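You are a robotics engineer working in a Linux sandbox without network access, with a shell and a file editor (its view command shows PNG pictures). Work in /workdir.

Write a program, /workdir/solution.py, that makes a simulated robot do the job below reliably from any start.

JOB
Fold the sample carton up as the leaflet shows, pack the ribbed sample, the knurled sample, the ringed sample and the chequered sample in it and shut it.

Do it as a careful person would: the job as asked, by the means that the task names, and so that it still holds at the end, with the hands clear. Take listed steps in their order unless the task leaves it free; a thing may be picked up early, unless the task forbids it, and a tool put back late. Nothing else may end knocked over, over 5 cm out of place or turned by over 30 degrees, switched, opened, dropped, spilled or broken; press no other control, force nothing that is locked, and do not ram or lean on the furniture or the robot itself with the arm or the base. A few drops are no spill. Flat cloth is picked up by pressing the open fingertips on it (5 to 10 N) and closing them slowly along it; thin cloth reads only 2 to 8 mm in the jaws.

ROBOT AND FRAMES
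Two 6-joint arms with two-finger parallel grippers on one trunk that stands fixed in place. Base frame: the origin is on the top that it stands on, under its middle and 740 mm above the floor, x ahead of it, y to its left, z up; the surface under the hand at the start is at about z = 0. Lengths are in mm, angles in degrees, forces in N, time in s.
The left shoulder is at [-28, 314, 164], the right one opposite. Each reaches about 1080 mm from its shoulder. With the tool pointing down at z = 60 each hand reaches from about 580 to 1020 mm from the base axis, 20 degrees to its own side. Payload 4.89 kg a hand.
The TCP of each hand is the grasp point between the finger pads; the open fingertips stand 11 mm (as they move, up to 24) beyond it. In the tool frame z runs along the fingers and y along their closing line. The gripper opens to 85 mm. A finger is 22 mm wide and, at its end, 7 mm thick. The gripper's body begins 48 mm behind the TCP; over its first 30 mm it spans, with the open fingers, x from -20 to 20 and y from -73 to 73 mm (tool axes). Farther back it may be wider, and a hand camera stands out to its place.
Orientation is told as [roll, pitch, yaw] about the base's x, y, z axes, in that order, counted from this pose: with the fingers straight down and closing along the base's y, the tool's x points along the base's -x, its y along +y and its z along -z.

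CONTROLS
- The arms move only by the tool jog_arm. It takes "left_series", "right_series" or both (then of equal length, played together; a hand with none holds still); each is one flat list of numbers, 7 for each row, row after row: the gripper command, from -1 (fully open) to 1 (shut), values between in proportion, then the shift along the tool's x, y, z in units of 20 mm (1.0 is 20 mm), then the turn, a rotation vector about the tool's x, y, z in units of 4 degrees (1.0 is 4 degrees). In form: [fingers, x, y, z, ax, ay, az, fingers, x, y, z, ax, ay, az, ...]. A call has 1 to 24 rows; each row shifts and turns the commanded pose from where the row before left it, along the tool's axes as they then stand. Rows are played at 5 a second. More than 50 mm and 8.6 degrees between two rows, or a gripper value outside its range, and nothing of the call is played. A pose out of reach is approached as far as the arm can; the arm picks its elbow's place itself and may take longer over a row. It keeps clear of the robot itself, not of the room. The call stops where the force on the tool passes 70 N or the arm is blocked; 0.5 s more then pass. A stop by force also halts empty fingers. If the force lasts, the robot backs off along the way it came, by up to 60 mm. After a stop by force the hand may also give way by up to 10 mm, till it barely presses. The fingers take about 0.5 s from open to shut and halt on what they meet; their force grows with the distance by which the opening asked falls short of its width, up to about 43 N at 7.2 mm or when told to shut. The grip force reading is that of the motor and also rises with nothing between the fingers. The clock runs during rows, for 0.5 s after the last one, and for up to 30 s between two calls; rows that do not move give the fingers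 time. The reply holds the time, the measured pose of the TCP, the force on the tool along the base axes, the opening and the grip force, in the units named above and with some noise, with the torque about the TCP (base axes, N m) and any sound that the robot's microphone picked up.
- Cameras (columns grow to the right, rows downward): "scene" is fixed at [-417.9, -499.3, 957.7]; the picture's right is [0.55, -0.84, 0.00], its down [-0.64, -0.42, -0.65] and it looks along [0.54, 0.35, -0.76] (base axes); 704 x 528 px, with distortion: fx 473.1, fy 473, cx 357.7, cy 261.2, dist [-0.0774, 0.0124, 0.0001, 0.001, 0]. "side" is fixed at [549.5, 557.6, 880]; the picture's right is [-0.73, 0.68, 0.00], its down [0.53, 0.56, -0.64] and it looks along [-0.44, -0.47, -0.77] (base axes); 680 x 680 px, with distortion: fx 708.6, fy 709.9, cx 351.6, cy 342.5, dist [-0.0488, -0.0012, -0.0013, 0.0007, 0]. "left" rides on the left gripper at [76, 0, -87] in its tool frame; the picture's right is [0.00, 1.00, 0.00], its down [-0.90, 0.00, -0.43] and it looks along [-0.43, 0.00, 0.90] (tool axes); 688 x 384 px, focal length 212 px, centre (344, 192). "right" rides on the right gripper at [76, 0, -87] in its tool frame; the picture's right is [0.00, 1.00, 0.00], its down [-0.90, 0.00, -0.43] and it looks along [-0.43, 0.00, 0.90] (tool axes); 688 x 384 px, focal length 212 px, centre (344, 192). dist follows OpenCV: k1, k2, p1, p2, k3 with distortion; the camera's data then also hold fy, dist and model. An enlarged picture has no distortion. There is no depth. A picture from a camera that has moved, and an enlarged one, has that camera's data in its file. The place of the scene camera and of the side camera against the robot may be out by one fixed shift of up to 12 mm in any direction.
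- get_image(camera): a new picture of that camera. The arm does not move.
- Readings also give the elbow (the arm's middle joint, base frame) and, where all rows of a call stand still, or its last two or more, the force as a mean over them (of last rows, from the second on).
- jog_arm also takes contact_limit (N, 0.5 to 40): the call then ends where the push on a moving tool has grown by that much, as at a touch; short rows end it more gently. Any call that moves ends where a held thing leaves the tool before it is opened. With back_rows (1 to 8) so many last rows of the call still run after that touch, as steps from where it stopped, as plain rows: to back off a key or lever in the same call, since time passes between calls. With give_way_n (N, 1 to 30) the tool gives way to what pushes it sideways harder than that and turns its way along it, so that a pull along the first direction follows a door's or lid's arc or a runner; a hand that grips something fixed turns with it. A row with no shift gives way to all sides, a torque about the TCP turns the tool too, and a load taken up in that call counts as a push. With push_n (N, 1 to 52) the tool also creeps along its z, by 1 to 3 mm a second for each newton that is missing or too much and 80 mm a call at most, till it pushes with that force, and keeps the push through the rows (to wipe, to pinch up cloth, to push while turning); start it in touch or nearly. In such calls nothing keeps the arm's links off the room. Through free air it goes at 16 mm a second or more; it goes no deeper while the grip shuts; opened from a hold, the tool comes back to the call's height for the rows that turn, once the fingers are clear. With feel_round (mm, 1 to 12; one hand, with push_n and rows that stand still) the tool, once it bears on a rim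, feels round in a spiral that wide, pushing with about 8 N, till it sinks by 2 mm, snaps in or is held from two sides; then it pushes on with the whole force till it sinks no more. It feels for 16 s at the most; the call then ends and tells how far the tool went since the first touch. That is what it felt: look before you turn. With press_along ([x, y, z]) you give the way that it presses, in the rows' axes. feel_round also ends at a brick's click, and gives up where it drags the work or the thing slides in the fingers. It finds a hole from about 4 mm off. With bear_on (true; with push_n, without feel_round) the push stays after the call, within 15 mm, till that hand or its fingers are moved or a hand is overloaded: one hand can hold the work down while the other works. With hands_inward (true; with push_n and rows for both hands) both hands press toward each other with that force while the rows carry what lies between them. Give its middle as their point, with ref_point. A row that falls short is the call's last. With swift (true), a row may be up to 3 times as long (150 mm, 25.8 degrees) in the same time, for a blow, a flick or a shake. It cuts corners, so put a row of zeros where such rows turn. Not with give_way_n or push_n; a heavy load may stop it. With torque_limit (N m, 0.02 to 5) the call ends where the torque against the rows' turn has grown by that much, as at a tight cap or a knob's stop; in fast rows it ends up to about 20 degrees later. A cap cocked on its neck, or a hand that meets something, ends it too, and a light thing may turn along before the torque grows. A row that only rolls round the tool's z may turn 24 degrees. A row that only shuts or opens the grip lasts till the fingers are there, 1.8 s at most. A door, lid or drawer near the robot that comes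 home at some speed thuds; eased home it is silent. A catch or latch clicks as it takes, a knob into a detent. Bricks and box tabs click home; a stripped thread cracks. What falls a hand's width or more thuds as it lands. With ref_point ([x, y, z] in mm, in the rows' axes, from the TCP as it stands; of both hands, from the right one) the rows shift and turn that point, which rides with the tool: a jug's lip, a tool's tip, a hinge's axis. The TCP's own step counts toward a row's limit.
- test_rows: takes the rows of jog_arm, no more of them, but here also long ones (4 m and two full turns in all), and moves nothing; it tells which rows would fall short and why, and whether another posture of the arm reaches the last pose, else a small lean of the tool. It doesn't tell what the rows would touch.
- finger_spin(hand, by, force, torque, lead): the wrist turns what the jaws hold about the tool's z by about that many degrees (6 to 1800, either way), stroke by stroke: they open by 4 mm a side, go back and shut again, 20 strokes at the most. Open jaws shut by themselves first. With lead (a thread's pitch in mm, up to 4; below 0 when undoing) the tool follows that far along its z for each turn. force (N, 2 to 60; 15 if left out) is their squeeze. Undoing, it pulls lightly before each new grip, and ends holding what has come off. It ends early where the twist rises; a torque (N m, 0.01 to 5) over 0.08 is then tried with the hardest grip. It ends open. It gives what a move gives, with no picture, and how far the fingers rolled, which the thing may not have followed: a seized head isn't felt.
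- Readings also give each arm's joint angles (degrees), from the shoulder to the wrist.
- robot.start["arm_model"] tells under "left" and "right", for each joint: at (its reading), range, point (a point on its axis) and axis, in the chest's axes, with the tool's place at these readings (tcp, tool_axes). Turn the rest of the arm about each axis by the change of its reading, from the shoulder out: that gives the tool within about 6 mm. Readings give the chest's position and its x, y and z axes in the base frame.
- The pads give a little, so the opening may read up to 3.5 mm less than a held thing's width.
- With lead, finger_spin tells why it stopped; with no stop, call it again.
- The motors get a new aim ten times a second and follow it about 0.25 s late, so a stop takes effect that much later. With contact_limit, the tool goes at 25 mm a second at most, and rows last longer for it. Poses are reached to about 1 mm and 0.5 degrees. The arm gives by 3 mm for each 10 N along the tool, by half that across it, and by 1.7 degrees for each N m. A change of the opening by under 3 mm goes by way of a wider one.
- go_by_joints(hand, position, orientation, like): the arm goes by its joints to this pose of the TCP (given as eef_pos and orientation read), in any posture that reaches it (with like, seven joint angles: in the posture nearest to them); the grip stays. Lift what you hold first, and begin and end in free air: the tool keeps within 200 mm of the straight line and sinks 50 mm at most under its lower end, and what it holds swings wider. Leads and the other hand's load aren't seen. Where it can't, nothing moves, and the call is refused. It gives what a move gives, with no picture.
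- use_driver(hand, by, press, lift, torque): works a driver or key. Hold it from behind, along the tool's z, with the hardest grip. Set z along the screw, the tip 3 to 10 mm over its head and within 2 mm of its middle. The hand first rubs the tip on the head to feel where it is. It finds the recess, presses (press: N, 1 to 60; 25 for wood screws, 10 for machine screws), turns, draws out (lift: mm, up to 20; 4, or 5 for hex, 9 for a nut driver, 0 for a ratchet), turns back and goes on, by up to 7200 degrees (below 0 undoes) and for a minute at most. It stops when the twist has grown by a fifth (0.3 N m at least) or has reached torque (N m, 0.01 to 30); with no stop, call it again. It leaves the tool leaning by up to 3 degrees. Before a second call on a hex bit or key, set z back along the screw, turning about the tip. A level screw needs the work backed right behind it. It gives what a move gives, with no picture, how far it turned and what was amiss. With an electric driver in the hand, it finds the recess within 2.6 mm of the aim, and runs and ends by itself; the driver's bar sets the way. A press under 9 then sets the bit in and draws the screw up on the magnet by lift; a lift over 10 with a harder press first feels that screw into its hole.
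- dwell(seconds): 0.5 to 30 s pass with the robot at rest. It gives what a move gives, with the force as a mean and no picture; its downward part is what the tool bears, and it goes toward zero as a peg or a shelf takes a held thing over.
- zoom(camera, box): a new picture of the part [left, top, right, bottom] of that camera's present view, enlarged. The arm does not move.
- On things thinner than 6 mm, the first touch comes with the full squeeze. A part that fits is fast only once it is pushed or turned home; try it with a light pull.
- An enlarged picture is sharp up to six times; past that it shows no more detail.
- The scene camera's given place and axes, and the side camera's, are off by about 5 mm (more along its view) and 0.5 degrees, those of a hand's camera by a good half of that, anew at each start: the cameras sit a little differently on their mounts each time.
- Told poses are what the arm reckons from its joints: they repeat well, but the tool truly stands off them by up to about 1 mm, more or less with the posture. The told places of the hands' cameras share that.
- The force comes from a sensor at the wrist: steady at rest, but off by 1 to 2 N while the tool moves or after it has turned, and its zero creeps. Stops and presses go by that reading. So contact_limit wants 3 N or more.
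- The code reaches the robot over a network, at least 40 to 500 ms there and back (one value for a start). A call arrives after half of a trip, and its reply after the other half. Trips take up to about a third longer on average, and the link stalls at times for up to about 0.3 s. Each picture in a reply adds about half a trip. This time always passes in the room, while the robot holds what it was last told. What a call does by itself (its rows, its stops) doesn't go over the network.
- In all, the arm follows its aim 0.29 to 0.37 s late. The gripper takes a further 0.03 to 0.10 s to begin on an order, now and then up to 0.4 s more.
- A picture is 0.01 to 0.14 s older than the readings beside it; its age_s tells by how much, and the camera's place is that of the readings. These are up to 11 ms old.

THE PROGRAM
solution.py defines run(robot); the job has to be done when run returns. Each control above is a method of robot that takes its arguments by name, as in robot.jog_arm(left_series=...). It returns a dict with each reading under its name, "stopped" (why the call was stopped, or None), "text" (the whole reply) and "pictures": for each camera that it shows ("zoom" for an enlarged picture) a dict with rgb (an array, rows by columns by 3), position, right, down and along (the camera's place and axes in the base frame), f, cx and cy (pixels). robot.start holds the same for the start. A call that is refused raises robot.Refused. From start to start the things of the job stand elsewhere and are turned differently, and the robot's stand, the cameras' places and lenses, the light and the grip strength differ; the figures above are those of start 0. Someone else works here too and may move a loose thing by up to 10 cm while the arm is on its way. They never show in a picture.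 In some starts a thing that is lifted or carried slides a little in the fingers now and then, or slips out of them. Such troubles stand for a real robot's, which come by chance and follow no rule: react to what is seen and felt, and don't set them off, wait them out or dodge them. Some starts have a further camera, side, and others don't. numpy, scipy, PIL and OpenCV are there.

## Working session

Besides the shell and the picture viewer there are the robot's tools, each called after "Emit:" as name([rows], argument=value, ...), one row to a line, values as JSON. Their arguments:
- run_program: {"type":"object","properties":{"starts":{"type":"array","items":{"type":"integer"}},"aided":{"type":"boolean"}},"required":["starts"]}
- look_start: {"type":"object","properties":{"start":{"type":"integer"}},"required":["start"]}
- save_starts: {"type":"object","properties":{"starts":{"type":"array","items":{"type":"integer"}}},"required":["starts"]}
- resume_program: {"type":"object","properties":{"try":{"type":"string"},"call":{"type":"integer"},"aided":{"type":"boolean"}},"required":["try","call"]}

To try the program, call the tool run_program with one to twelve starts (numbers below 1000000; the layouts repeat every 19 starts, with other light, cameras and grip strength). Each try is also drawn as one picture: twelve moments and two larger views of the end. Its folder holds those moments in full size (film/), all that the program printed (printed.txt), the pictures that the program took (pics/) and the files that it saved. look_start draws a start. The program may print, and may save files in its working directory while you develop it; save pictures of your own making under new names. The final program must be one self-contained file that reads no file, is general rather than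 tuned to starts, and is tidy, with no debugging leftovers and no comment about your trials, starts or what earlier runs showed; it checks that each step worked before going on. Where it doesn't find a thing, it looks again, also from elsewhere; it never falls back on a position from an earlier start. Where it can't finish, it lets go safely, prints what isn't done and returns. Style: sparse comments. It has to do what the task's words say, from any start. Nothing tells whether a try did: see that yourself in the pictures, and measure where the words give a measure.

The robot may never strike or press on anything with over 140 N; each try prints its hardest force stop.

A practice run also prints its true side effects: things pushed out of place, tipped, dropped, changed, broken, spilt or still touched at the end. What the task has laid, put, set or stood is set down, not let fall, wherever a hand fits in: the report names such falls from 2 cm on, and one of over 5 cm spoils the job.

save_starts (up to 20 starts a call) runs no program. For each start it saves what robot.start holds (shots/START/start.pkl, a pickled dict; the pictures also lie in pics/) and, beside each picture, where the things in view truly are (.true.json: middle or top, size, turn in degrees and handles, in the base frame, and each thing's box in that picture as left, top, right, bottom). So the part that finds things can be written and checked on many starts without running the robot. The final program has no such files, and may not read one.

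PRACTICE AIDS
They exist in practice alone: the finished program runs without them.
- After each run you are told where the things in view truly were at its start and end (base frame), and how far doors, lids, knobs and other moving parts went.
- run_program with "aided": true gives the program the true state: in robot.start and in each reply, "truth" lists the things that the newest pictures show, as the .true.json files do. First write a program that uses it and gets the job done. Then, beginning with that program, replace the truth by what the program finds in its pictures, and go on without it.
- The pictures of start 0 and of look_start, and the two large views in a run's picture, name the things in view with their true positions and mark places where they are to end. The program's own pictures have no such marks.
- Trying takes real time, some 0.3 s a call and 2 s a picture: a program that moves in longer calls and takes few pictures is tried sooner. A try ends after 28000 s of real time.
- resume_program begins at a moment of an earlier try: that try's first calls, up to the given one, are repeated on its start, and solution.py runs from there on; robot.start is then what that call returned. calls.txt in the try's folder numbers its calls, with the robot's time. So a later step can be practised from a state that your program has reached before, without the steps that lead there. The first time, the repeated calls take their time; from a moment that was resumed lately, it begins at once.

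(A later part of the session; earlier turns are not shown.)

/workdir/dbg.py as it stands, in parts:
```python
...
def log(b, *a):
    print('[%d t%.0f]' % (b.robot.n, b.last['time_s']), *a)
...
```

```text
truly, at the end (base frame, mm): sample carton middle [596.0, -12.0, 190.0], turned 12.0 degrees; ribbed sample middle [23.0, -245.0, 16.0], turned -97.0 degrees; sample carton inside top [597.0, -10.0, 191.0], turned 12.0 degrees; knurled sample middle [97.0, -258.0, 16.0], turned -102.0 degrees; ringed sample middle [172.0, -270.0, 16.0], turned -98.0 degrees; chequered sample middle [247.0, -283.0, 16.0], turned -101.0 degrees; sample carton left front ear middle [586.0, -101.0, 236.0], turned to 90.0 degrees (shut 90.0, open 0.0); sample carton wall top middle [642.0, -94.0, 220.0], turned to 49.4 degrees (shut 90.0, open 0.0); sample carton inner wall middle [625.0, -89.0, 204.0], turned to 124.2 degrees (shut 90.0, open 0.0); sample carton front wall middle [623.0, -97.0, 200.0], turned to 90.5 degrees (shut 90.0, open 0.0); sample carton left side middle [556.0, -23.0, 265.0], turned to 89.3 degrees (shut 90.0, open 0.0); sample carton right front ear middle [659.0, -86.0, 164.0], turned to 90.0 degrees (shut 90.0, open 0.0); sample carton right side middle [671.0, 0.0, 151.0], turned to 89.8 degrees (shut 90.0, open 0.0); sample carton left back ear middle [567.0, 67.0, 254.0], turned to 82.9 degrees (shut 90.0, open 0.0); sample carton right back ear middle [642.0, 83.0, 180.0], turned to 81.9 degrees (shut 90.0, open 0.0); sample carton back wall middle [585.0, 100.0, 202.0], turned to 3.3 degrees (shut 90.0, open 0.0)
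truly, parts that move: sample carton left lid wing turns from 90 (shut) to 0 (open) degrees: 0 at the start, 0 to 0.5 on the way, 0.5 at the end; sample carton left back ear turns from 90 (shut) to 0 (open) degrees: 0 at the start, -27.1 to 136.3 on the way, 82.9 at the end; sample carton left side turns from 90 (shut) to 0 (open) degrees: -0 at the start, -0 to 145.9 on the way, 89.3 at the end; sample carton left front ear turns from 90 (shut) to 0 (open) degrees: -0 at the start, -27.1 to 124 on the way, 90 at the end; sample carton back wall turns from 90 (shut) to 0 (open) degrees: -0 at the start, -2.5 to 14 on the way, 3.3 at the end; sample carton lid turns from 90 (shut) to 0 (open) degrees: 0 at the start, -0.4 to 0.2 on the way, -0.2 at the end; sample carton right back ear turns from 90 (shut) to 0 (open) degrees: 0 at the start, -28.2 to 124.6 on the way, 81.9 at the end; sample carton right side turns from 90 (shut) to 0 (open) degrees: -0 at the start, -0 to 146.9 on the way, 89.8 at the end
Not done: crease the flap; crease the wings; raise the back wall; pack the samples; shut the lid. Reason: no hand gets to a place to look from.

start 23: the program ran to its end; ended at 884 s after 392 calls; force stops 0; side effects: none; picture: runs/053_start23/film.png
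truly, at the start (base frame, mm): sample carton middle [41.0, 228.0, 2.0], turned -163.0 degrees; ribbed sample middle [238.0, -405.0, 16.0], turned 15.0 degrees; sample carton inside top [41.0, 226.0, 3.0], turned -163.0 degrees; knurled sample middle [221.0, -331.0, 16.0], turned 10.0 degrees; ringed sample middle [204.0, -257.0, 16.0], turned 15.0 degrees; chequered sample middle [188.0, -183.0, 16.0], turned 11.0 degrees; sample carton leaflet middle [454.0, 118.0, 133.0], turned -88.0 degrees; sample carton left lid wing middle [198.0, 42.0, 2.0], turned to 0.0 degrees (shut 90.0, open 0.0); sample board middle [213.0, -296.0, 4.0], turned 13.0 degrees; sample carton lid flap middle [133.0, -80.0, 2.0], turned to 0.0 degrees (shut 90.0, open 0.0)
truly, at the end (base frame, mm): sample carton middle [93.0, 174.0, 2.0], turned -151.0 degrees; ribbed sample middle [238.0, -405.0, 16.0], turned 15.0 degrees; sample carton inside top [94.0, 172.0, 3.0], turned -151.0 degrees; knurled sample middle [221.0, -331.0, 16.0], turned 10.0 degrees; ringed sample middle [204.0, -257.0, 16.0], turned 15.0 degrees; chequered sample middle [188.0, -183.0, 16.0], turned 11.0 degrees; sample carton left back ear middle [182.0, 125.0, 28.0], turned to 85.5 degrees (shut 90.0, open 0.0); sample carton right back ear middle [87.0, 71.0, 29.0], turned to 82.8 degrees (shut 90.0, open 0.0); sample carton left side middle [166.0, 214.0, 27.0], turned to 87.4 degrees (shut 90.0, open 0.0); sample carton back wall middle [147.0, 75.0, 2.0], turned to -0.0 degrees (shut 90.0, open 0.0); sample carton left lid wing middle [267.0, 15.0, 21.0], turned to 93.8 degrees (shut 90.0, open 0.0); sample carton right side middle [20.0, 133.0, 27.0], turned to 84.9 degrees (shut 90.0, open 0.0); sample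 carton lid middle [199.0, -18.0, 2.0], turned to 0.0 degrees (shut 90.0, open 0.0); sample carton right lid wing middle [134.0, -58.0, 21.0], turned to 93.6 degrees (shut 90.0, open 0.0); sample carton left front ear middle [98.0, 276.0, 28.0], turned to 82.9 degrees (shut 90.0, open 0.0); sample carton inner wall middle [28.0, 291.0, 44.0], turned to 1.2 degrees (shut 90.0, open 0.0)
truly, parts that move: sample carton left lid wing turns from 90 (shut) to 0 (open) degrees: 0 at the start, 0 to 157.5 on the way, 93.8 at the end; sample carton lid flap turns from 90 (shut) to 0 (open) degrees: 0 at the start, 0 to 100.9 on the way, 53.6 at the end; sample carton left back ear turns from 90 (shut) to 0 (open) degrees: 0 at the start, -27.9 to 155.4 on the way, 85.5 at the end; sample carton left side turns from 90 (shut) to 0 (open) degrees: -0 at the start, -0 to 146.7 on the way, 87.4 at the end; sample carton back wall turns from 90 (shut) to 0 (open) degrees: -0 at the start, -1.6 to 0.6 on the way, -0 at the end; sample carton right back ear turns from 90 (shut) to 0 (open) degrees: 0 at the start, -27.9 to 125.3 on the way, 82.8 at the end; sample carton lid turns from 90 (shut) to 0 (open) degrees: 0 at the start, -0.7 to 1.3 on the way, 0 at the end; sample carton right side turns from 90 (shut) to 0 (open) degrees: -0 at the start, -0 to 146.6 on the way, 84.9 at the end
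Not done: raise the back wall; pack the samples; shut the lid. Reason: the card does not stay folded.

start 24: the program ran to its end; ended at 1003 s after 376 calls; force stops 1, the hardest at 70 N; side effects: none; picture: runs/053_start24/film.png
truly, at the start (base frame, mm): sample carton middle [175.0, 230.0, 2.0], turned 174.0 degrees; ribbed sample middle [70.0, -174.0, 16.0], turned -119.0 degrees; sample carton inside top [174.0, 228.0, 3.0], turned 174.0 degrees; knurled sample middle [135.0, -213.0, 16.0], turned -124.0 degrees; ringed sample middle [200.0, -253.0, 16.0], turned -120.0 degrees; chequered sample middle [264.0, -293.0, 16.0], turned -123.0 degrees; sample carton leaflet middle [480.0, 76.0, 133.0], turned -91.0 degrees; sample carton left back ear middle [270.0, 108.0, 2.0], turned to 0.0 degrees (shut 90.0, open 0.0); sample carton left side middle [281.0, 219.0, 2.0], turned to -0.0 degrees (shut 90.0, open 0.0); sample carton left lid wing middle [249.0, -1.0, 2.0], turned to 0.0 degrees (shut 90.0, open 0.0)
truly, at the end (base frame, mm): sample carton middle [109.0, 171.0, 2.0], turned -144.0 degrees; ribbed sample middle [70.0, -174.0, 16.0], turned -119.0 degrees; sample carton inside top [110.0, 169.0, 3.0], turned -144.0 degrees; knurled sample middle [135.0, -213.0, 16.0], turned -124.0 degrees; ringed sample middle [200.0, -253.0, 16.0], turned -120.0 degrees; chequered sample middle [264.0, -293.0, 16.0], turned -123.0 degrees; sample carton right lid wing middle [168.0, -44.0, 66.0], turned to 90.9 degrees (shut 90.0, open 0.0); sample carton right back ear middle [114.0, 71.0, 28.0], turned to 87.9 degrees (shut 90.0, open 0.0); sample carton back wall middle [172.0, 82.0, 14.0], turned to 29.4 degrees (shut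 90.0, open 0.0); sample carton right side middle [42.0, 123.0, 27.0], turned to 88.0 degrees (shut 90.0, open 0.0); sample carton lid middle [231.0, 0.0, 46.0], turned to -15.5 degrees (shut 90.0, open 0.0); sample carton left back ear middle [203.0, 133.0, 28.0], turned to 86.4 degrees (shut 90.0, open 0.0); sample carton left lid wing middle [292.0, 45.0, 66.0], turned to 93.5 degrees (shut 90.0, open 0.0); sample carton lid flap middle [283.0, -73.0, 84.0], turned to 47.9 degrees (shut 90.0, open 0.0); sample carton left side middle [176.0, 219.0, 27.0], turned to 87.3 degrees (shut 90.0, open 0.0); sample carton right front ear middle [16.0, 209.0, 28.0], turned to 86.2 degrees (shut 90.0, open 0.0)
truly, parts that move: sample carton left back ear turns from 90 (shut) to 0 (open) degrees: 0 at the start, -27.5 to 155.8 on the way, 86.4 at the end; sample carton left side turns from 90 (shut) to 0 (open) degrees: -0 at the start, -0 to 146.1 on the way, 87.3 at the end; sample carton left lid wing turns from 90 (shut) to 0 (open) degrees: 0 at the start, 0 to 157 on the way, 93.5 at the end; sample carton back wall turns from 90 (shut) to 0 (open) degrees: -0 at the start, -0.7 to 90.5 on the way, 29.4 at the end; sample carton front wall turns from 90 (shut) to 0 (open) degrees: -0 at the start, -0 to 89.2 on the way, 39.6 at the end; sample carton right side turns from 90 (shut) to 0 (open) degrees: -0 at the start, -0 to 147.2 on the way, 88 at the end; sample carton left front ear turns from 90 (shut) to 0 (open) degrees: -0 at the start, -27.5 to 124.2 on the way, 83.8 at the end; sample carton right back ear turns from 90 (shut) to 0 (open) degrees: 0 at the start, -29.8 to 156.4 on the way, 87.9 at the end
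Not done: raise the back wall; pack the samples; shut the lid. Reason: the card does not stay folded.

start 25: the program ran to its end; ended at 584 s after 256 calls; force stops 0; side effects: none; picture: runs/053_start25/film.png
truly, at the start (base frame, mm): sample carton middle [210.0, 164.0, 2.0], turned 179.0 degrees; ribbed sample middle [204.0, -254.0, 16.0], turned -108.0 degrees; sample carton inside top [210.0, 162.0, 3.0], turned 179.0 degrees; knurled sample middle [275.0, -281.0, 16.0], turned -113.0 degrees; ringed sample middle [346.0, -307.0, 16.0], turned -109.0 degrees; chequered sample middle [418.0, -334.0, 16.0], turned -112.0 degrees; sample carton leaflet middle [453.0, 102.0, 133.0], turned -86.0 degrees; sample board middle [309.0, -293.0, 4.0], turned -111.0 degrees; sample carton left back ear middle [315.0, 50.0, 2.0], turned to 0.0 degrees (shut 90.0, open 0.0); sample carton left lid wing middle [303.0, -60.0, 2.0], turned to 0.0 degrees (shut 90.0, open 0.0); sample carton left side middle [317.0, 162.0, 2.0], turned to -0.0 degrees (shut 90.0, open 0.0)
truly, at the end (base frame, mm): sample carton middle [62.0, 148.0, 2.0], turned -136.0 degrees; ribbed sample middle [204.0, -254.0, 16.0], turned -108.0 degrees; sample carton inside top [63.0, 147.0, 3.0], turned -136.0 degrees; knurled sample middle [275.0, -281.0, 16.0], turned -113.0 degrees; ringed sample middle [346.0, -307.0, 16.0], turned -109.0 degrees; chequered sample middle [418.0, -334.0, 16.0], turned -112.0 degrees; sample carton right back ear middle [82.0, 49.0, 28.0], turned to 84.8 degrees (shut 90.0, open 0.0); sample carton right side middle [2.0, 91.0, 27.0], turned to 87.2 degrees (shut 90.0, open 0.0); sample carton left back ear middle [160.0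, 123.0, 28.0], turned to 84.4 degrees (shut 90.0, open 0.0); sample carton back wall middle [139.0, 67.0, 2.0], turned to 0.2 degrees (shut 90.0, open 0.0); sample carton right front ear middle [-36.0, 173.0, 28.0], turned to 85.0 degrees (shut 90.0, open 0.0); sample carton left side middle [121.0, 205.0, 27.0], turned to 87.4 degrees (shut 90.0, open 0.0); sample carton right lid wing middle [145.0, -80.0, 2.0], turned to 0.3 degrees (shut 90.0, open 0.0); sample carton lid middle [213.0, -10.0, 2.0], turned to -0.3 degrees (shut 90.0, open 0.0); sample carton left front ear middle [41.0, 248.0, 28.0], turned to 83.6 degrees (shut 90.0, open 0.0); sample carton front wall middle [-15.0, 229.0, 8.0], turned to 15.7 degrees (shut 90.0, open 0.0)
truly, parts that move: sample carton left back ear turns from 90 (shut) to 0 (open) degrees: 0 at the start, -27.9 to 153.8 on the way, 84.4 at the end; sample carton left lid wing turns from 90 (shut) to 0 (open) degrees: 0 at the start, 0 to 0.3 on the way, 0.3 at the end; sample carton left side turns from 90 (shut) to 0 (open) degrees: -0 at the start, -0 to 146.7 on the way, 87.4 at the end; sample carton front wall turns from 90 (shut) to 0 (open) degrees: -0 at the start, -0.2 to 15.7 on the way, 15.7 at the end; sample carton lid flap turns from 90 (shut) to 0 (open) degrees: 0 at the start, 0 to 0.4 on the way, 0.4 at the end; sample carton wall top turns from 90 (shut) to 0 (open) degrees: -0 at the start, -0.7 to 10 on the way, 1.4 at the end; sample carton right side turns from 90 (shut) to 0 (open) degrees: -0 at the start, -0 to 147.4 on the way, 87.2 at the end; sample carton right front ear turns from 90 (shut) to 0 (open) degrees: -0 at the start, -30.5 to 151.5 on the way, 85 at the end
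Not done: roll the front wall over; crease the flap; crease the wings; raise the back wall; pack the samples; shut the lid. Reason: the card does not stay folded.

start 26: the program ran to its end; ended at 747 s after 296 calls; force stops 0; side effects: none; picture: runs/053_start26/film.png
truly, at the start (base frame, mm): sample carton middle [47.0, 225.0, 2.0], turned 151.0 degrees; ribbed sample middle [242.0, -308.0, 16.0], turned 84.0 degrees; sample carton inside top [46.0, 223.0, 3.0], turned 151.0 degrees; knurled sample middle [167.0, -296.0, 16.0], turned 79.0 degrees; ringed sample middle [92.0, -284.0, 16.0], turned 83.0 degrees; chequered sample middle [17.0, -273.0, 16.0], turned 79.0 degrees; sample carton leaflet middle [385.0, 34.0, 133.0], turned -100.0 degrees
truly, at the end (base frame, mm): sample carton middle [52.0, 168.0, 2.0], turned 83.0 degrees; ribbed sample middle [242.0, -308.0, 16.0], turned 84.0 degrees; sample carton inside top [50.0, 169.0, 3.0], turned 83.0 degrees; knurled sample middle [167.0, -296.0, 16.0], turned 79.0 degrees; ringed sample middle [92.0, -284.0, 16.0], turned 83.0 degrees; chequered sample middle [17.0, -273.0, 16.0], turned 79.0 degrees; sample carton left back ear middle [-41.0, 125.0, 28.0], turned to 82.4 degrees (shut 90.0, open 0.0); sample carton right back ear middle [-29.0, 233.0, 28.0], turned to 82.2 degrees (shut 90.0, open 0.0); sample carton left side middle [42.0, 86.0, 27.0], turned to 87.6 degrees (shut 90.0, open 0.0); sample carton back wall middle [-60.0, 181.0, 2.0], turned to 0.3 degrees (shut 90.0, open 0.0); sample carton right side middle [61.0, 251.0, 27.0], turned to 87.4 degrees (shut 90.0, open 0.0); sample carton lid middle [-166.0, 194.0, 1.0], turned to -0.7 degrees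 (shut 90.0, open 0.0); sample carton left lid wing middle [-180.0, 98.0, 1.0], turned to 0.4 degrees (shut 90.0, open 0.0); sample carton left front ear middle [131.0, 106.0, 28.0], turned to 85.2 degrees (shut 90.0, open 0.0); sample carton right front ear middle [143.0, 212.0, 28.0], turned to 85.6 degrees (shut 90.0, open 0.0); sample carton right lid wing middle [-158.0, 290.0, 2.0], turned to 1.3 degrees (shut 90.0, open 0.0)
truly, parts that move: sample carton left front ear turns from 90 (shut) to 0 (open) degrees: -0 at the start, -27.9 to 151.9 on the way, 85.2 at the end; sample carton left side turns from 90 (shut) to 0 (open) degrees: -0 at the start, -0 to 146.7 on the way, 87.6 at the end; sample carton left back ear turns from 90 (shut) to 0 (open) degrees: 0 at the start, -27.9 to 135.5 on the way, 82.4 at the end; sample carton back wall turns from 90 (shut) to 0 (open) degrees: -0 at the start, -2.1 to 1.2 on the way, 0.3 at the end; sample carton front wall turns from 90 (shut) to 0 (open) degrees: -0 at the start, -0.1 to 89.8 on the way, 15 at the end; sample carton right side turns from 90 (shut) to 0 (open) degrees: 0 at the start, 0 to 146.6 on the way, 87.4 at the end; sample carton right back ear turns from 90 (shut) to 0 (open) degrees: 0 at the start, -27.9 to 123.7 on the way, 82.2 at the end; sample carton left lid wing turns from 90 (shut) to 0 (open) degrees: 0 at the start, 0 to 0.4 on the way, 0.4 at the end
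Not done: roll the front wall over; crease the flap; crease the wings; raise the back wall; pack the samples; shut the lid. Reason: the card does not stay folded.

start 27: the program ran to its end; ended at 717 s after 300 calls; force stops 0; side effects: none; picture: runs/053_start27/film.png
truly, at the start (base frame, mm): sample carton middle [89.0, 235.0, 2.0], turned -155.0 degrees; ribbed sample middle [307.0, -166.0, 16.0], turned 154.0 degrees; sample carton inside top [90.0, 234.0, 3.0], turned -155.0 degrees; knurled sample middle [271.0, -233.0, 16.0], turned 149.0 degrees; ringed sample middle [234.0, -300.0, 16.0], turned 153.0 degrees; chequered sample middle [197.0, -366.0, 16.0], turned 150.0 degrees; sample carton leaflet middle [400.0, 143.0, 133.0], turned -83.0 degrees; sample carton left lid wing middle [270.0, 74.0, 2.0], turned to 0.0 degrees (shut 90.0, open 0.0); sample carton lid flap middle [224.0, -57.0, 2.0], turned to 0.0 degrees (shut 90.0, open 0.0); sample carton left back ear middle [233.0, 178.0, 2.0], turned to 0.0 degrees (shut 90.0, open 0.0); sample carton lid middle [181.0, 36.0, 2.0], turned to 0.0 degrees (shut 90.0, open 0.0)
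truly, at the end (base frame, mm): sample carton middle [93.0, 169.0, 2.0], turned 147.0 degrees; ribbed sample middle [307.0, -166.0, 16.0], turned 154.0 degrees; sample carton inside top [92.0, 168.0, 3.0], turned 147.0 degrees; knurled sample middle [271.0, -233.0, 16.0], turned 149.0 degrees; ringed sample middle [234.0, -300.0, 16.0], turned 153.0 degrees; chequered sample middle [197.0, -366.0, 16.0], turned 150.0 degrees; sample carton left back ear middle [92.0, 67.0, 28.0], turned to 82.3 degrees (shut 90.0, open 0.0); sample carton left side middle [163.0, 124.0, 27.0], turned to 87.0 degrees (shut 90.0, open 0.0); sample carton right back ear middle [0.0, 127.0, 29.0], turned to 84.4 degrees (shut 90.0, open 0.0); sample carton back wall middle [32.0, 75.0, 2.0], turned to 0.2 degrees (shut 90.0, open 0.0); sample carton right side middle [23.0, 215.0, 27.0], turned to 84.9 degrees (shut 90.0, open 0.0); sample carton left front ear middle [185.0, 212.0, 29.0], turned to 86.0 degrees (shut 90.0, open 0.0); sample carton left lid wing middle [54.0, -70.0, 2.0], turned to 0.5 degrees (shut 90.0, open 0.0); sample carton lid middle [-26.0, -15.0, 2.0], turned to -0.3 degrees (shut 90.0, open 0.0); sample carton right front ear middle [94.0, 271.0, 30.0], turned to 84.8 degrees (shut 90.0, open 0.0); sample carton front wall middle [154.0, 264.0, 2.0], turned to 0.6 degrees (shut 90.0, open 0.0)
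truly, parts that move: sample carton left lid wing turns from 90 (shut) to 0 (open) degrees: 0 at the start, 0 to 0.5 on the way, 0.5 at the end; sample carton lid flap turns from 90 (shut) to 0 (open) degrees: 0 at the start, 0 to 0.3 on the way, 0.3 at the end; sample carton left back ear turns from 90 (shut) to 0 (open) degrees: 0 at the start, -27.4 to 134.9 on the way, 82.3 at the end; sample carton lid turns from 90 (shut) to 0 (open) degrees: 0 at the start, -0.3 to 1.5 on the way, -0.3 at the end; sample carton left side turns from 90 (shut) to 0 (open) degrees: -0 at the start, -0 to 146 on the way, 87 at the end; sample carton back wall turns from 90 (shut) to 0 (open) degrees: -0 at the start, -1.3 to 0.3 on the way, 0.2 at the end; sample carton right back ear turns from 90 (shut) to 0 (open) degrees: 0 at the start, -27.9 to 153.6 on the way, 84.4 at the end; sample carton right side turns from 90 (shut) to 0 (open) degrees: -0 at the start, -0 to 146.6 on the way, 84.9 at the end
Not done: raise the front wall; roll the front wall over; crease the flap; crease the wings; raise the back wall; pack the samples; shut the lid. Reason: the card does not stay folded.

start 28: the program ran to its end; ended at 493 s after 194 calls; force stops 0; side effects: parcel right front ear is still touched; picture: runs/053_start28/film.png
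truly, at the start (base frame, mm): sample carton middle [83.0, 182.0, 2.0], turned 158.0 degrees; ribbed sample middle [190.0, -284.0, 16.0], turned -72.0 degrees; sample carton inside top [82.0, 180.0, 3.0], turned 158.0 degrees; knurled sample middle [263.0, -264.0, 16.0], turned -77.0 degrees; ringed sample middle [337.0, -243.0, 16.0], turned -73.0 degrees; chequered sample middle [410.0, -223.0, 16.0], turned -76.0 degrees; sample carton leaflet middle [461.0, 125.0, 133.0], turned -90.0 degrees; sample board middle [298.0, -254.0, 4.0], turned -74.0 degrees
truly, at the end (base frame, mm): sample carton middle [427.0, -156.0, 139.0], turned 10.0 degrees; ribbed sample middle [190.0, -284.0, 16.0], turned -72.0 degrees; sample carton inside top [426.0, -155.0, 140.0], turned 10.0 degrees; knurled sample middle [263.0, -264.0, 16.0], turned -77.0 degrees; ringed sample middle [337.0, -243.0, 16.0], turned -73.0 degrees; chequered sample middle [410.0, -223.0, 16.0], turned -76.0 degrees; sample carton right front ear middle [488.0, -227.0, 204.0], turned to 96.0 degrees (shut 90.0, open 0.0); sample carton right side middle [502.0, -142.0, 201.0], turned to 55.8 degrees (shut 90.0, open 0.0); sample carton front wall middle [448.0, -266.0, 138.0], turned to 0.9 degrees (shut 90.0, open 0.0); sample carton wall top middle [453.0, -295.0, 139.0], turned to 1.2 degrees (shut 90.0, open 0.0); sample carton left front ear middle [384.0, -252.0, 138.0], turned to 83.9 degrees (shut 90.0, open 0.0); sample carton inner wall middle [458.0, -323.0, 140.0], turned to 1.3 degrees (shut 90.0, open 0.0); sample carton right back ear middle [458.0, -64.0, 205.0], turned to 85.4 degrees (shut 90.0, open 0.0); sample carton left side middle [343.0, -172.0, 124.0], turned to 87.4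 degrees (shut 90.0, open 0.0); sample carton left back ear middle [352.0, -82.0, 139.0], turned to 83.6 degrees (shut 90.0, open 0.0); sample carton back wall middle [407.0, -46.0, 139.0], turned to -1.1 degrees (shut 90.0, open 0.0)
truly, parts that move: sample carton left front ear turns from 90 (shut) to 0 (open) degrees: -0 at the start, -32.1 to 139.2 on the way, 83.9 at the end; sample carton left side turns from 90 (shut) to 0 (open) degrees: -0 at the start, -0 to 147.8 on the way, 87.4 at the end; sample carton front wall turns from 90 (shut) to 0 (open) degrees: -0 at the start, -0 to 0.9 on the way, 0.9 at the end; sample carton wall top turns from 90 (shut) to 0 (open) degrees: -0 at the start, -0 to 1.3 on the way, 1.2 at the end; sample carton inner wall turns from 90 (shut) to 0 (open) degrees: -0 at the start, -0 to 1.3 on the way, 1.3 at the end; sample carton back wall turns from 90 (shut) to 0 (open) degrees: -0 at the start, -2.3 to 1.9 on the way, -1.1 at the end; sample carton left back ear turns from 90 (shut) to 0 (open) degrees: 0 at the start, -32.1 to 136.4 on the way, 83.6 at the end; sample carton right side turns from 90 (shut) to 0 (open) degrees: -0 at the start, -0 to 146.6 on the way, 55.8 at the end
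Not done: raise the front wall; roll the front wall over; crease the flap; crease the wings; raise the back wall; pack the samples; shut the lid. Reason: the card does not stay folded.

start 29: the program ran to its end; ended at 828 s after 364 calls; force stops 0; side effects: none; picture: runs/053_start29/film.png
truly, at the start (base frame, mm): sample carton middle [80.0, 219.0, 2.0], turned 178.0 degrees; ribbed sample middle [272.0, -268.0, 16.0], turned 96.0 degrees; sample carton inside top [80.0, 217.0, 3.0], turned 178.0 degrees; knurled sample middle [196.0, -272.0, 16.0], turned 91.0 degrees; ringed sample middle [120.0, -276.0, 16.0], turned 95.0 degrees; chequered sample middle [44.0, -281.0, 16.0], turned 92.0 degrees; sample carton leaflet middle [443.0, 68.0, 133.0], turned -72.0 degrees; sample carton left lid wing middle [169.0, -7.0, 2.0], turned to 0.0 degrees (shut 90.0, open 0.0); sample carton left back ear middle [183.0, 103.0, 2.0], turned to 0.0 degrees (shut 90.0, open 0.0)
truly, at the end (base frame, mm): sample carton middle [127.0, 125.0, 2.0], turned -148.0 degrees; ribbed sample middle [272.0, -268.0, 16.0], turned 96.0 degrees; sample carton inside top [128.0, 124.0, 3.0], turned -148.0 degrees; knurled sample middle [196.0, -272.0, 16.0], turned 91.0 degrees; ringed sample middle [120.0, -276.0, 16.0], turned 95.0 degrees; chequered sample middle [44.0, -281.0, 16.0], turned 92.0 degrees; sample carton right lid wing middle [163.0, -75.0, 94.0], turned to 89.9 degrees (shut 90.0, open 0.0); sample carton right back ear middle [127.0, 25.0, 28.0], turned to 87.0 degrees (shut 90.0, open 0.0); sample carton right side middle [57.0, 81.0, 27.0], turned to 87.4 degrees (shut 90.0, open 0.0); sample carton lid middle [233.0,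 -41.0, 76.0], turned to -1.5 degrees (shut 90.0, open 0.0); sample carton back wall middle [185.0, 34.0, 16.0], turned to 35.0 degrees (shut 90.0, open 0.0); sample carton left back ear middle [220.0, 82.0, 29.0], turned to 84.6 degrees (shut 90.0, open 0.0); sample carton left lid wing middle [298.0, 10.0, 94.0], turned to 75.1 degrees (shut 90.0, open 0.0); sample carton lid flap middle [273.0, -105.0, 140.0], turned to 33.5 degrees (shut 90.0, open 0.0); sample carton inner wall middle [73.0, 210.0, 59.0], turned to 58.1 degrees (shut 90.0, open 0.0); sample carton right front ear middle [36.0, 169.0, 28.0], turned to 85.4 degrees (shut 90.0, open 0.0)
truly, parts that move: sample carton left lid wing turns from 90 (shut) to 0 (open) degrees: 0 at the start, 0 to 155.9 on the way, 75.1 at the end; sample carton left back ear turns from 90 (shut) to 0 (open) degrees: 0 at the start, -27.9 to 148.3 on the way, 84.6 at the end; sample carton left side turns from 90 (shut) to 0 (open) degrees: -0 at the start, -0 to 146.6 on the way, 85.8 at the end; sample carton left front ear turns from 90 (shut) to 0 (open) degrees: -0 at the start, -27.9 to 148.1 on the way, 83.2 at the end; sample carton back wall turns from 90 (shut) to 0 (open) degrees: -0 at the start, -1 to 91.7 on the way, 35 at the end; sample carton right back ear turns from 90 (shut) to 0 (open) degrees: 0 at the start, -30.5 to 156.3 on the way, 87 at the end; sample carton lid turns from 90 (shut) to 0 (open) degrees: 0 at the start, -4.3 to 11 on the way, -1.5 at the end; sample carton right side turns from 90 (shut) to 0 (open) degrees: -0 at the start, -0 to 147.4 on the way, 87.4 at the end
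Not done: raise the back wall; pack the samples; shut the lid. Reason: the card does not stay folded.

start 30: the program ran to its end; ended at 46 s after 18 calls; force stops 0; side effects: none; picture: runs/053_start30/film.png
truly, at the start (base frame, mm): sample carton middle [110.0, 233.0, 2.0], turned 167.0 degrees; ribbed sample middle [389.0, -323.0, 16.0], turned 64.0 degrees; sample carton inside top [109.0, 231.0, 3.0], turned 167.0 degrees; knurled sample middle [322.0, -287.0, 16.0], turned 59.0 degrees; ringed sample middle [256.0, -250.0, 16.0], turned 63.0 degrees; chequered sample middle [189.0, -213.0, 16.0], turned 59.0 degrees; sample carton leaflet middle [443.0, 93.0, 133.0], turned -88.0 degrees; sample board middle [291.0, -269.0, 4.0], turned 61.0 degrees
truly, at the end (base frame, mm): sample carton middle [110.0, 233.0, 2.0], turned 167.0 degrees; ribbed sample middle [389.0, -323.0, 16.0], turned 64.0 degrees; sample carton inside top [109.0, 231.0, 3.0], turned 167.0 degrees; knurled sample middle [322.0, -287.0, 16.0], turned 59.0 degrees; ringed sample middle [256.0, -250.0, 16.0], turned 63.0 degrees; chequered sample middle [189.0, -213.0, 16.0], turned 59.0 degrees; sample carton left back ear middle [189.0, 100.0, 2.0], turned to 0.0 degrees (shut 90.0, open 0.0); sample carton back wall middle [85.0, 123.0, 2.0], turned to -0.0 degrees (shut 90.0, open 0.0); sample carton left side middle [214.0, 209.0, 2.0], turned to -0.0 degrees (shut 90.0, open 0.0); sample carton left lid wing middle [155.0, -6.0, 2.0], turned to 0.0 degrees (shut 90.0, open 0.0); sample carton lid middle [61.0, 19.0, 2.0], turned to 0.0 degrees (shut 90.0, open 0.0); sample carton right back ear middle [-19.0, 148.0, 2.0], turned to 0.0 degrees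 (shut 90.0, open 0.0); sample carton right side middle [5.0, 257.0, 2.0], turned to -0.0 degrees (shut 90.0, open 0.0); sample carton right lid wing middle [-34.0, 37.0, 2.0], turned to 0.0 degrees (shut 90.0, open 0.0); sample carton leaflet middle [443.0, 93.0, 133.0], turned -88.0 degrees; sample carton left front ear middle [239.0, 319.0, 2.0], turned to -0.0 degrees (shut 90.0, open 0.0)
truly, parts that move: sample carton left side turns from 90 (shut) to 0 (open) degrees: -0 at the start, -0 to -0 on the way, -0 at the end; sample carton left back ear turns from 90 (shut) to 0 (open) degrees: 0 at the start, 0 to 0 on the way, 0 at the end; sample carton left front ear turns from 90 (shut) to 0 (open) degrees: -0 at the start, -0 to -0 on the way, -0 at the end; sample carton back wall turns from 90 (shut) to 0 (open) degrees: -0 at the start, -0 to -0 on the way, -0 at the end; sample carton front wall turns from 90 (shut) to 0 (open) degrees: -0 at the start, -0 to -0 on the way, -0 at the end; sample carton right back ear turns from 90 (shut) to 0 (open) degrees: 0 at the start, 0 to 0 on the way, 0 at the end; sample carton right side turns from 90 (shut) to 0 (open) degrees: -0 at the start, -0 to -0 on the way, -0 at the end; sample carton lid turns from 90 (shut) to 0 (open) degrees: 0 at the start, 0 to 0 on the way, 0 at the end
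Not done: find the carton and the samples; fold up the sides; turn in the ears; raise the front wall; roll the front wall over; crease the flap; crease the wings; raise the back wall; pack the samples; shut the lid. Reason: no hand gets to a place to look from.
```

```bash
cd /workdir; ls runs/053_start19 | head -8 | tr '\n' ' '; for s in 19 20 21 22; do echo "=== $s"; awk '/plan front/{f=1} f' runs/053_start$s/log.txt | sed -E 's/ (lbe|lfe|rbe|rfe|ls|rs)=[-0-9]+//g; s/cpu [0-9]+//' | cut -c1-130 | head -24; done
```

```text
calls.txt d007_stock.pkl d022_calib.pkl d025_hover.pkl d032_look.pkl d036_hover.pkl d054_look.pkl d057_hover.pkl === 19
[173 t410] plan front right [  80.  167. -106.] cost 0 room 8 legs 1 
   STOP 182 stopped in row 2 (left hand): the arm was blocked (arm near the robot's body); the command
Trying again: stopped in row 2 (left hand): the arm was blocked (arm near the robot's body); the commanded pose is now the measure
   STOP 183 stopped in row 1 (left hand): the arm was blocked (arm near the robot's body); the command
[187 t431] look l [  80.  167. -106.] off [0. 0. 0.] Fmax 6
[187 t431] plan front right [  80.  167. -106.] cost 15 room 9 legs 1 
[199 t449]   bear [ 0.4 -0.3 -0.3] 15 N
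[204 t464] look l [  80.  166. -106.] off [ 0. -1.  0.] fw=16 Fmax 16
[204 t464] plan front right [ 40. 166. -91.] cost 15 room 15 legs 3 
[213 t483] look l [ 41. 165. -91.] off [ 1. -1.  0.] fw=16 Fmax 3
[213 t483] plan front right [ 41. 165. -91.] cost 0 room 15 legs 1 
[238 t538] look l [  56.  126. -103.] off [ 15. -39. -12.] fw=51 iw=60 wt=40 Fmax 38
[238 t538] plan front right [  56.  126. -103.] cost 15 room 8 legs 1 
   STOP 247 stopped in row 2 (left hand): the arm was blocked (arm near the robot's body); the command
Trying again: stopped in row 2 (left hand): the arm was blocked (arm near the robot's body); the commanded pose is now the measure
   STOP 248 stopped in row 1 (left hand): the arm was blocked (hand on something outside); the command
[252 t560] look l [  56.  126. -103.] off [0. 0. 0.] iw=60 wt=40 Fmax 5
[252 t560] plan front right [  56.  126. -103.] cost 15 room 8 legs 1 
   STOP 261 stopped in row 2 (left hand): the arm was blocked (arm near the robot's body); the command
Trying again: stopped in row 2 (left hand): the arm was blocked (arm near the robot's body); the commanded pose is now the measure
   STOP 262 stopped in row 1 (left hand): the arm was blocked (arm near the robot's body); the command
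[266 t584] look l [  56.  125. -103.] off [ 0. -1.  0.] iw=60 Fmax 4
[266 t584] plan front right [  56.  125. -103.] cost 15 room 8 legs 1 
   STOP 275 stopped in row 2 (left hand): the arm was blocked (arm near the robot's body); the command
=== 20
[145 t375] plan front left [147. 159. -59.] cost 0 room 43 legs 1 
[157 t396]   bear [-0.2 -0.1  0.5] 14 N
[164 t418] look l [147. 160. -59.] off [0. 1. 0.] fw=16 Fmax 14
[164 t418] plan front right [147. 160. -59.] cost 0 room 23 legs 1 
Trying again: the left arm fell short
[185 t469] look l [ 443. -457. -180.] off [ 296. -617. -121.] bw=-3 fw=90 iw=110 wt=70 Fmax 3
Trying again: the arms cannot get at the flap
[187 t474] look r [ 537. -243. -180.] off [ 94. 214.   0.] bw=48 fw=90 iw=110 wt=70 Fmax 3
Trying again: the arms cannot get at the flap
[189 t478] look r [ 623.  -27. -175.] off [ 86. 216.   5.] bw=50 fw=90 iw=110 wt=70 Fmax 2
Trying again: the arms cannot get at the flap
   STOP 190 stopped in row 10 (right hand): the arm was blocked; the commanded pose is now the measure
   STOP 191 stopped in row 4 (right hand): the arm was blocked; the commanded pose is now the measured
[193 t484] look r [ 652.  169. -173.] off [ 29. 196.   2.] bw=45 fw=90 iw=107 wt=73 Fmax 3
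Trying again: the arms cannot get at the flap
   STOP 194 stopped in row 5 (right hand): the arm was blocked; the commanded pose is now the measured
   STOP 195 stopped in row 4 (right hand): the arm was blocked; the commanded pose is now the measured
   STOP 196 stopped in row 3 (right hand): the arm was blocked (hand on something outside); the comman
   STOP 197 stopped in row 3 (right hand): the arm was blocked; the commanded pose is now the measured
   STOP 198 stopped in row 4 (right hand): the arm was blocked; the commanded pose is now the measured
   STOP 199 stopped in row 3 (right hand): the arm was blocked (hand on something outside); the comman
Not done: crease the flap; crease the wings; raise the back wall; pack the samples; shut the lid. Reason: no hand gets to a place 
END 199 bw=24 fw=90 iw=112 wt=68
=== 21
[182 t441] plan front left [ 94. 154. -78.] cost 10 room 20 legs 1 
[198 t475]   bear [-0.4 -0.7  0. ] 14 N
[205 t498] look l [ 94. 154. -78.] off [0. 0. 0.] bw=-5 fw=16 iw=6 wt=8 Fmax 15
[205 t498] plan front right [ 94. 154. -93.] cost 15 room 24 legs 3 
[215 t516] look l [ 94. 153. -93.] off [ 0. -1.  0.] bw=-6 fw=16 Fmax 3
[215 t516] plan front right [ 94. 153. -93.] cost 0 room 20 legs 1 
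[240 t569] look l [  95.  136. -104.] off [  1. -17. -11.] bw=-8 fw=50 iw=52 wt=48 Fmax 37
[240 t569] plan front right [  95.  136. -104.] cost 15 room 30 legs 1 
[266 t624] look l [ 101.  134. -104.] off [ 6. -2.  0.] bw=-6 iw=54 Fmax 7
[266 t624] plan flap right [101. 154. -29.] cost 15 room 15 legs 11 
[276 t651] look l [102. 154. -29.] off [1. 0. 0.] bw=-5 iw=54 Fmax 2
[276 t651] plan flap right [102. 154. -29.] cost 0 room 13 legs 1 
[290 t674]   bear [ 0.2  1.2 -0.3] 16 N
[299 t699] look r [103. 153. -29.] off [ 1. -1.  0.] bw=-4 iw=54 lid=3 Fmax 17
[299 t699] plan ('wing', 1) left [103. 153. -14.] cost 0 room 29 legs 3 
[309 t720] look l [104. 153. -14.] off [1. 0. 0.] bw=-4 lid=2 Fmax 2
[309 t720] plan ('wing', 1) left [104. 153. -14.] cost 0 room 29 legs 1 
[322 t741]   bear [-2.3  0.  -0.3] 15 N
[330 t772] look r [100. 152. -14.] off [-4. -1.  0.] bw=-4 llw=93 lid=3 lf=54 Fmax 15
[330 t772] plan ('wing', -1) right [120. 152.  16.] cost 0 room 31 legs 5 
[340 t792] look l [120. 153.  16.] off [0. 1. 0.] bw=-3 llw=93 lid=2 lf=54 Fmax 2
[340 t792] plan ('wing', -1) right [120. 153.  16.] cost 0 room 30 legs 1 
[355 t814]   bear [ 2.6  0.3 -0.1] 16 N
[364 t846] look r [119. 153.  17.] off [-1.  0.  1.] bw=-3 llw=93 lid=3 rlw=94 Fmax 16
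=== 22
[194 t516] plan front right [  95.  145. -102.] cost 0 room 27 legs 3 
[203 t538] look l [  96.  144. -102.] off [ 1. -1.  0.] Fmax 7
[203 t538] plan front right [  96.  144. -102.] cost 0 room 26 legs 1 
[216 t560]   bear [ 0.1 -0.4  0.5] 14 N
[221 t575] look l [  96.  143. -102.] off [ 0. -1.  0.] fw=16 Fmax 14
[221 t575] plan front right [  96.  143. -102.] cost 0 room 17 legs 1 
[247 t637] look l [ 444. -457. -180.] off [ 348. -600.  -78.] bw=-2 fw=90 iw=115 wt=65 Fmax 45
Trying again: the arms cannot get at the flap
[249 t643] look r [ 537. -245. -180.] off [ 93. 212.   0.] bw=12 fw=90 iw=114 wt=66 Fmax 7
Trying again: the arms cannot get at the flap
[251 t647] look r [ 594.  -28. -171.] off [ 57. 217.   9.] bw=12 fw=90 iw=120 wt=59 Fmax 34
Trying again: the arms cannot get at the flap
   STOP 252 stopped in row 5 (right hand): the arm was blocked; the commanded pose is now the measured
   STOP 253 stopped in row 3 (right hand): the arm was blocked; the commanded pose is now the measured
   STOP 254 stopped in row 3 (right hand): the arm was blocked (hand on something outside); the comman
   STOP 255 stopped in row 3 (right hand): the arm was blocked; the commanded pose is now the measured
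   STOP 256 stopped in row 4 (right hand): the arm was blocked; the commanded pose is now the measured
   STOP 257 stopped in row 3 (right hand): the arm was blocked (hand on something outside); the comman
Not done: crease the flap; crease the wings; raise the back wall; pack the samples; shut the lid. Reason: no hand gets to a place 
END 257 bw=3 fw=90 iw=124 wt=49
```

```bash
cd /workdir && cat > lg.sh <<'E'
# lg.sh run start from_pattern [n]
awk "/$3/{f=1} f" runs/$1_start$2/log.txt | sed -E 's/ (lbe|lfe|rbe|rfe|ls|rs)=[-0-9]+//g; s/cpu [0-9]+//; s/stopped in row//; s/; the comm.*//; s/ +/ /g; s/\. / /g; s/\.\]/]/g' | grep -v '^Trying again: *[0-9]' | cut -c1-120 | head -${4:-20}
E
for s in 23 24 25 26 27 29; do echo "=== $s"; sh lg.sh 053 $s 'plan front' 11; done; echo; for s in 19 20 21 22 23 24 25 26 27 28 29 30; do echo "=== $s"; awk '/plan front/{exit} 1' runs/053_start$s/log.txt | grep -i "again\|STOP\|heard" | cut -c1-110 | head -5; done
```

```text
=== 23
[183 t439] plan front left [112 135 -73] cost 0 room 24 legs 1 
[196 t460] bear [0.2 0 0.1] 15 N
[203 t484] look l [112 136 -73] off [0 1 0] fw=16 wt=5 Fmax 15
[203 t484] plan front left [112 136 -73] cost 0 room 23 legs 1 
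Trying again: the left arm fell short
[231 t545] look l [ 95 134 -72] off [-17 -2 1] Fmax 47
[231 t545] plan flap right [ 95 134 -27] cost 0 room 17 legs 7 
[240 t568] look l [ 96 135 -27] off [1 1 0] Fmax 2
[240 t568] plan flap right [ 96 135 -27] cost 0 room 18 legs 1 
[256 t596] bear [ 0.1 -0.2 -0.3] 16 N
[265 t622] look r [ 97 134 -27] off [ 1 -1 0] lf=54 Fmax 17
=== 24
[173 t469] plan front left [130 137 31] cost 30 room 27 legs 1 
[186 t497] bear [-0.3 0.7 -1.6] 14 N
[194 t524] look r [128 134 34] off [-2 -3 3] Fmax 14
[194 t524] plan front left [108 134 34] cost 30 room 37 legs 2 
[204 t550] look l [109 135 34] off [1 1 0] Fmax 4
[204 t550] plan front left [109 135 34] cost 30 room 38 legs 1 
[216 t576] bear [-0.5 -0.9 -1.5] 13 N
[223 t597] look r [109 135 34] off [0 0 0] fw=16 Fmax 13
[223 t597] plan front left [109 135 34] cost 30 room 28 legs 1 
[250 t666] look l [ 90 124 38] off [-19 -11 4] iw=52 Fmax 40
[250 t666] plan flap right [ 90 124 38] cost 0 room 41 legs 1 
=== 25
[168 t395] plan front left [118 144 29] cost 30 room 20 legs 1 
[184 t420] bear [-0.9 0 -1.4] 16 N
[192 t446] look r [119 145 29] off [1 1 0] Fmax 17
[192 t446] plan front left [119 145 29] cost 30 room 18 legs 1 
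[208 t477] bear [-0.3 -0.3 -1.5] 16 N
[216 t503] look r [120 146 29] off [1 1 0] Fmax 17
[216 t503] plan front left [ 60 146 44] cost 30 room 17 legs 4 
[226 t526] look l [ 60 147 44] off [0 1 0] Fmax 5
[226 t526] plan front left [ 60 147 44] cost 30 room 16 legs 1 
[239 t549] bear [-0.5 -1 -0.8] 14 N
[246 t569] look r [ 62 148 44] off [2 1 0] fw=16 Fmax 14
=== 26
[164 t448] plan front right [ 81 165 -107] cost 0 room 10 legs 1 
[178 t471] bear [-0.1 -0 -0.1] 13 N
[184 t488] look l [ 81 165 -107] off [0 0 0] fw=16 Fmax 13
[184 t488] plan front right [ 41 165 -92] cost 15 room 17 legs 3 
[193 t510] look l [ 43 164 -92] off [ 2 -1 0] fw=16 Fmax 8
[193 t510] plan front right [ 43 164 -92] cost 0 room 21 legs 1 
[218 t572] look l [ 52 153 -94] off [ 9 -11 -2] fw=51 iw=60 wt=41 Fmax 39
[218 t572] plan front right [ 52 153 -94] cost 15 room 10 legs 1 
[245 t638] look l [ 71 152 -97] off [19 -1 -3] fw=15 iw=59 wt=40 Fmax 7
[245 t638] plan front right [ 51 172 -97] cost 15 room 16 legs 2 
[254 t658] look l [ 52 170 -97] off [ 1 -2 0] Fmax 7
=== 27
[186 t438] plan front left [ 91 165 -33] cost 40 room 18 legs 3 
[196 t459] look l [ 92 164 -33] off [ 1 -1 0] Fmax 6
[196 t459] plan front left [ 92 164 -33] cost 15 room 8 legs 1 
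[208 t480] bear [ 0.3 1.1 -0.5] 13 N
[214 t499] look l [ 92 166 -33] off [0 2 0] Fmax 14
[214 t499] plan front left [ 92 166 -33] cost 40 room 17 legs 1 
[227 t522] bear [-0.5 -0.5 -1 ] 13 N
[234 t546] look l [ 93 166 -33] off [1 0 0] Fmax 13
[234 t546] plan front left [ 93 166 -33] cost 40 room 16 legs 1 
[250 t584] bear [ 0.4 0.4 -1.1] 14 N
[257 t608] look l [ 93 167 -33] off [0 1 0] Fmax 14
=== 29
[168 t398] plan front left [ 99 130 27] cost 30 room 27 legs 2 
[177 t415] look l [100 130 27] off [1 0 0] Fmax 3
[177 t415] plan front left [100 130 27] cost 30 room 27 legs 1 
[189 t436] bear [ 0.2 0.2 -1.4] 14 N
[195 t454] look l [100 131 27] off [0 1 0] fw=16 Fmax 14
[195 t454] plan front left [100 131 27] cost 30 room 22 legs 1 
[220 t507] look l [ 80 128 33] off [-20 -3 6] iw=58 Fmax 39
[220 t507] plan flap right [ 80 128 33] cost 0 room 27 legs 1 
[231 t524] bear [0.2 1.4 0.1] 15 N
[239 t543] look l [ 80 129 33] off [0 1 0] iw=58 lf=54 Fmax 15
[239 t543] plan ('wing', -1) right [ 80 129 33] cost 0 room 27 legs 1 

=== 19
=== 20
Trying again: the right arm fell short
=== 21
   STOP 87 stopped in row 8 (right hand): the held thing left the tool; the commanded pose is now the
   STOP 90 stopped in row 4 (right hand): the held thing left the tool; the commanded pose is now the
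   STOP 163 stopped in row 17 (left hand): the force on the tool passed its limit at 70 N (the reading
Trying again: stopped in row 17 (left hand): the force on the tool passed its limit at 70 N (the readings are 
=== 22
Trying again: the fold is out of reach
=== 23
   STOP 102 stopped in row 19 (left hand): the held thing left the tool; the commanded pose is now the
=== 24
   STOP 151 stopped in row 3 (left hand): the force on the tool passed its limit at 70 N (the readings
Trying again: stopped in row 3 (left hand): the force on the tool passed its limit at 70 N (the readings are f
   STOP 166 stopped in row 20 (left hand): the held thing left the tool; the commanded pose is now the
=== 25
   STOP 163 stopped in row 7 (left hand): the held thing left the tool; the commanded pose is now the 
=== 26
=== 27
   STOP 133 stopped in row 12 (left hand): the held thing left the tool; the commanded pose is now the
=== 28
Trying again: the fold is out of reach
   STOP 101 stopped in row 10 (left hand): the held thing left the tool; the commanded pose is now the
   STOP 103 stopped in row 20 (left hand): the held thing left the tool; the commanded pose is now the
   STOP 151 stopped in row 14 (left hand): the held thing left the tool; the commanded pose is now the
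   STOP 153 stopped in row 12 (left hand): the held thing left the tool; the commanded pose is now the
=== 29
   STOP 88 stopped in row 7 (right hand): the held thing left the tool; the commanded pose is now the
   STOP 163 stopped in row 11 (left hand): the held thing left the tool; the commanded pose is now the
=== 30
```

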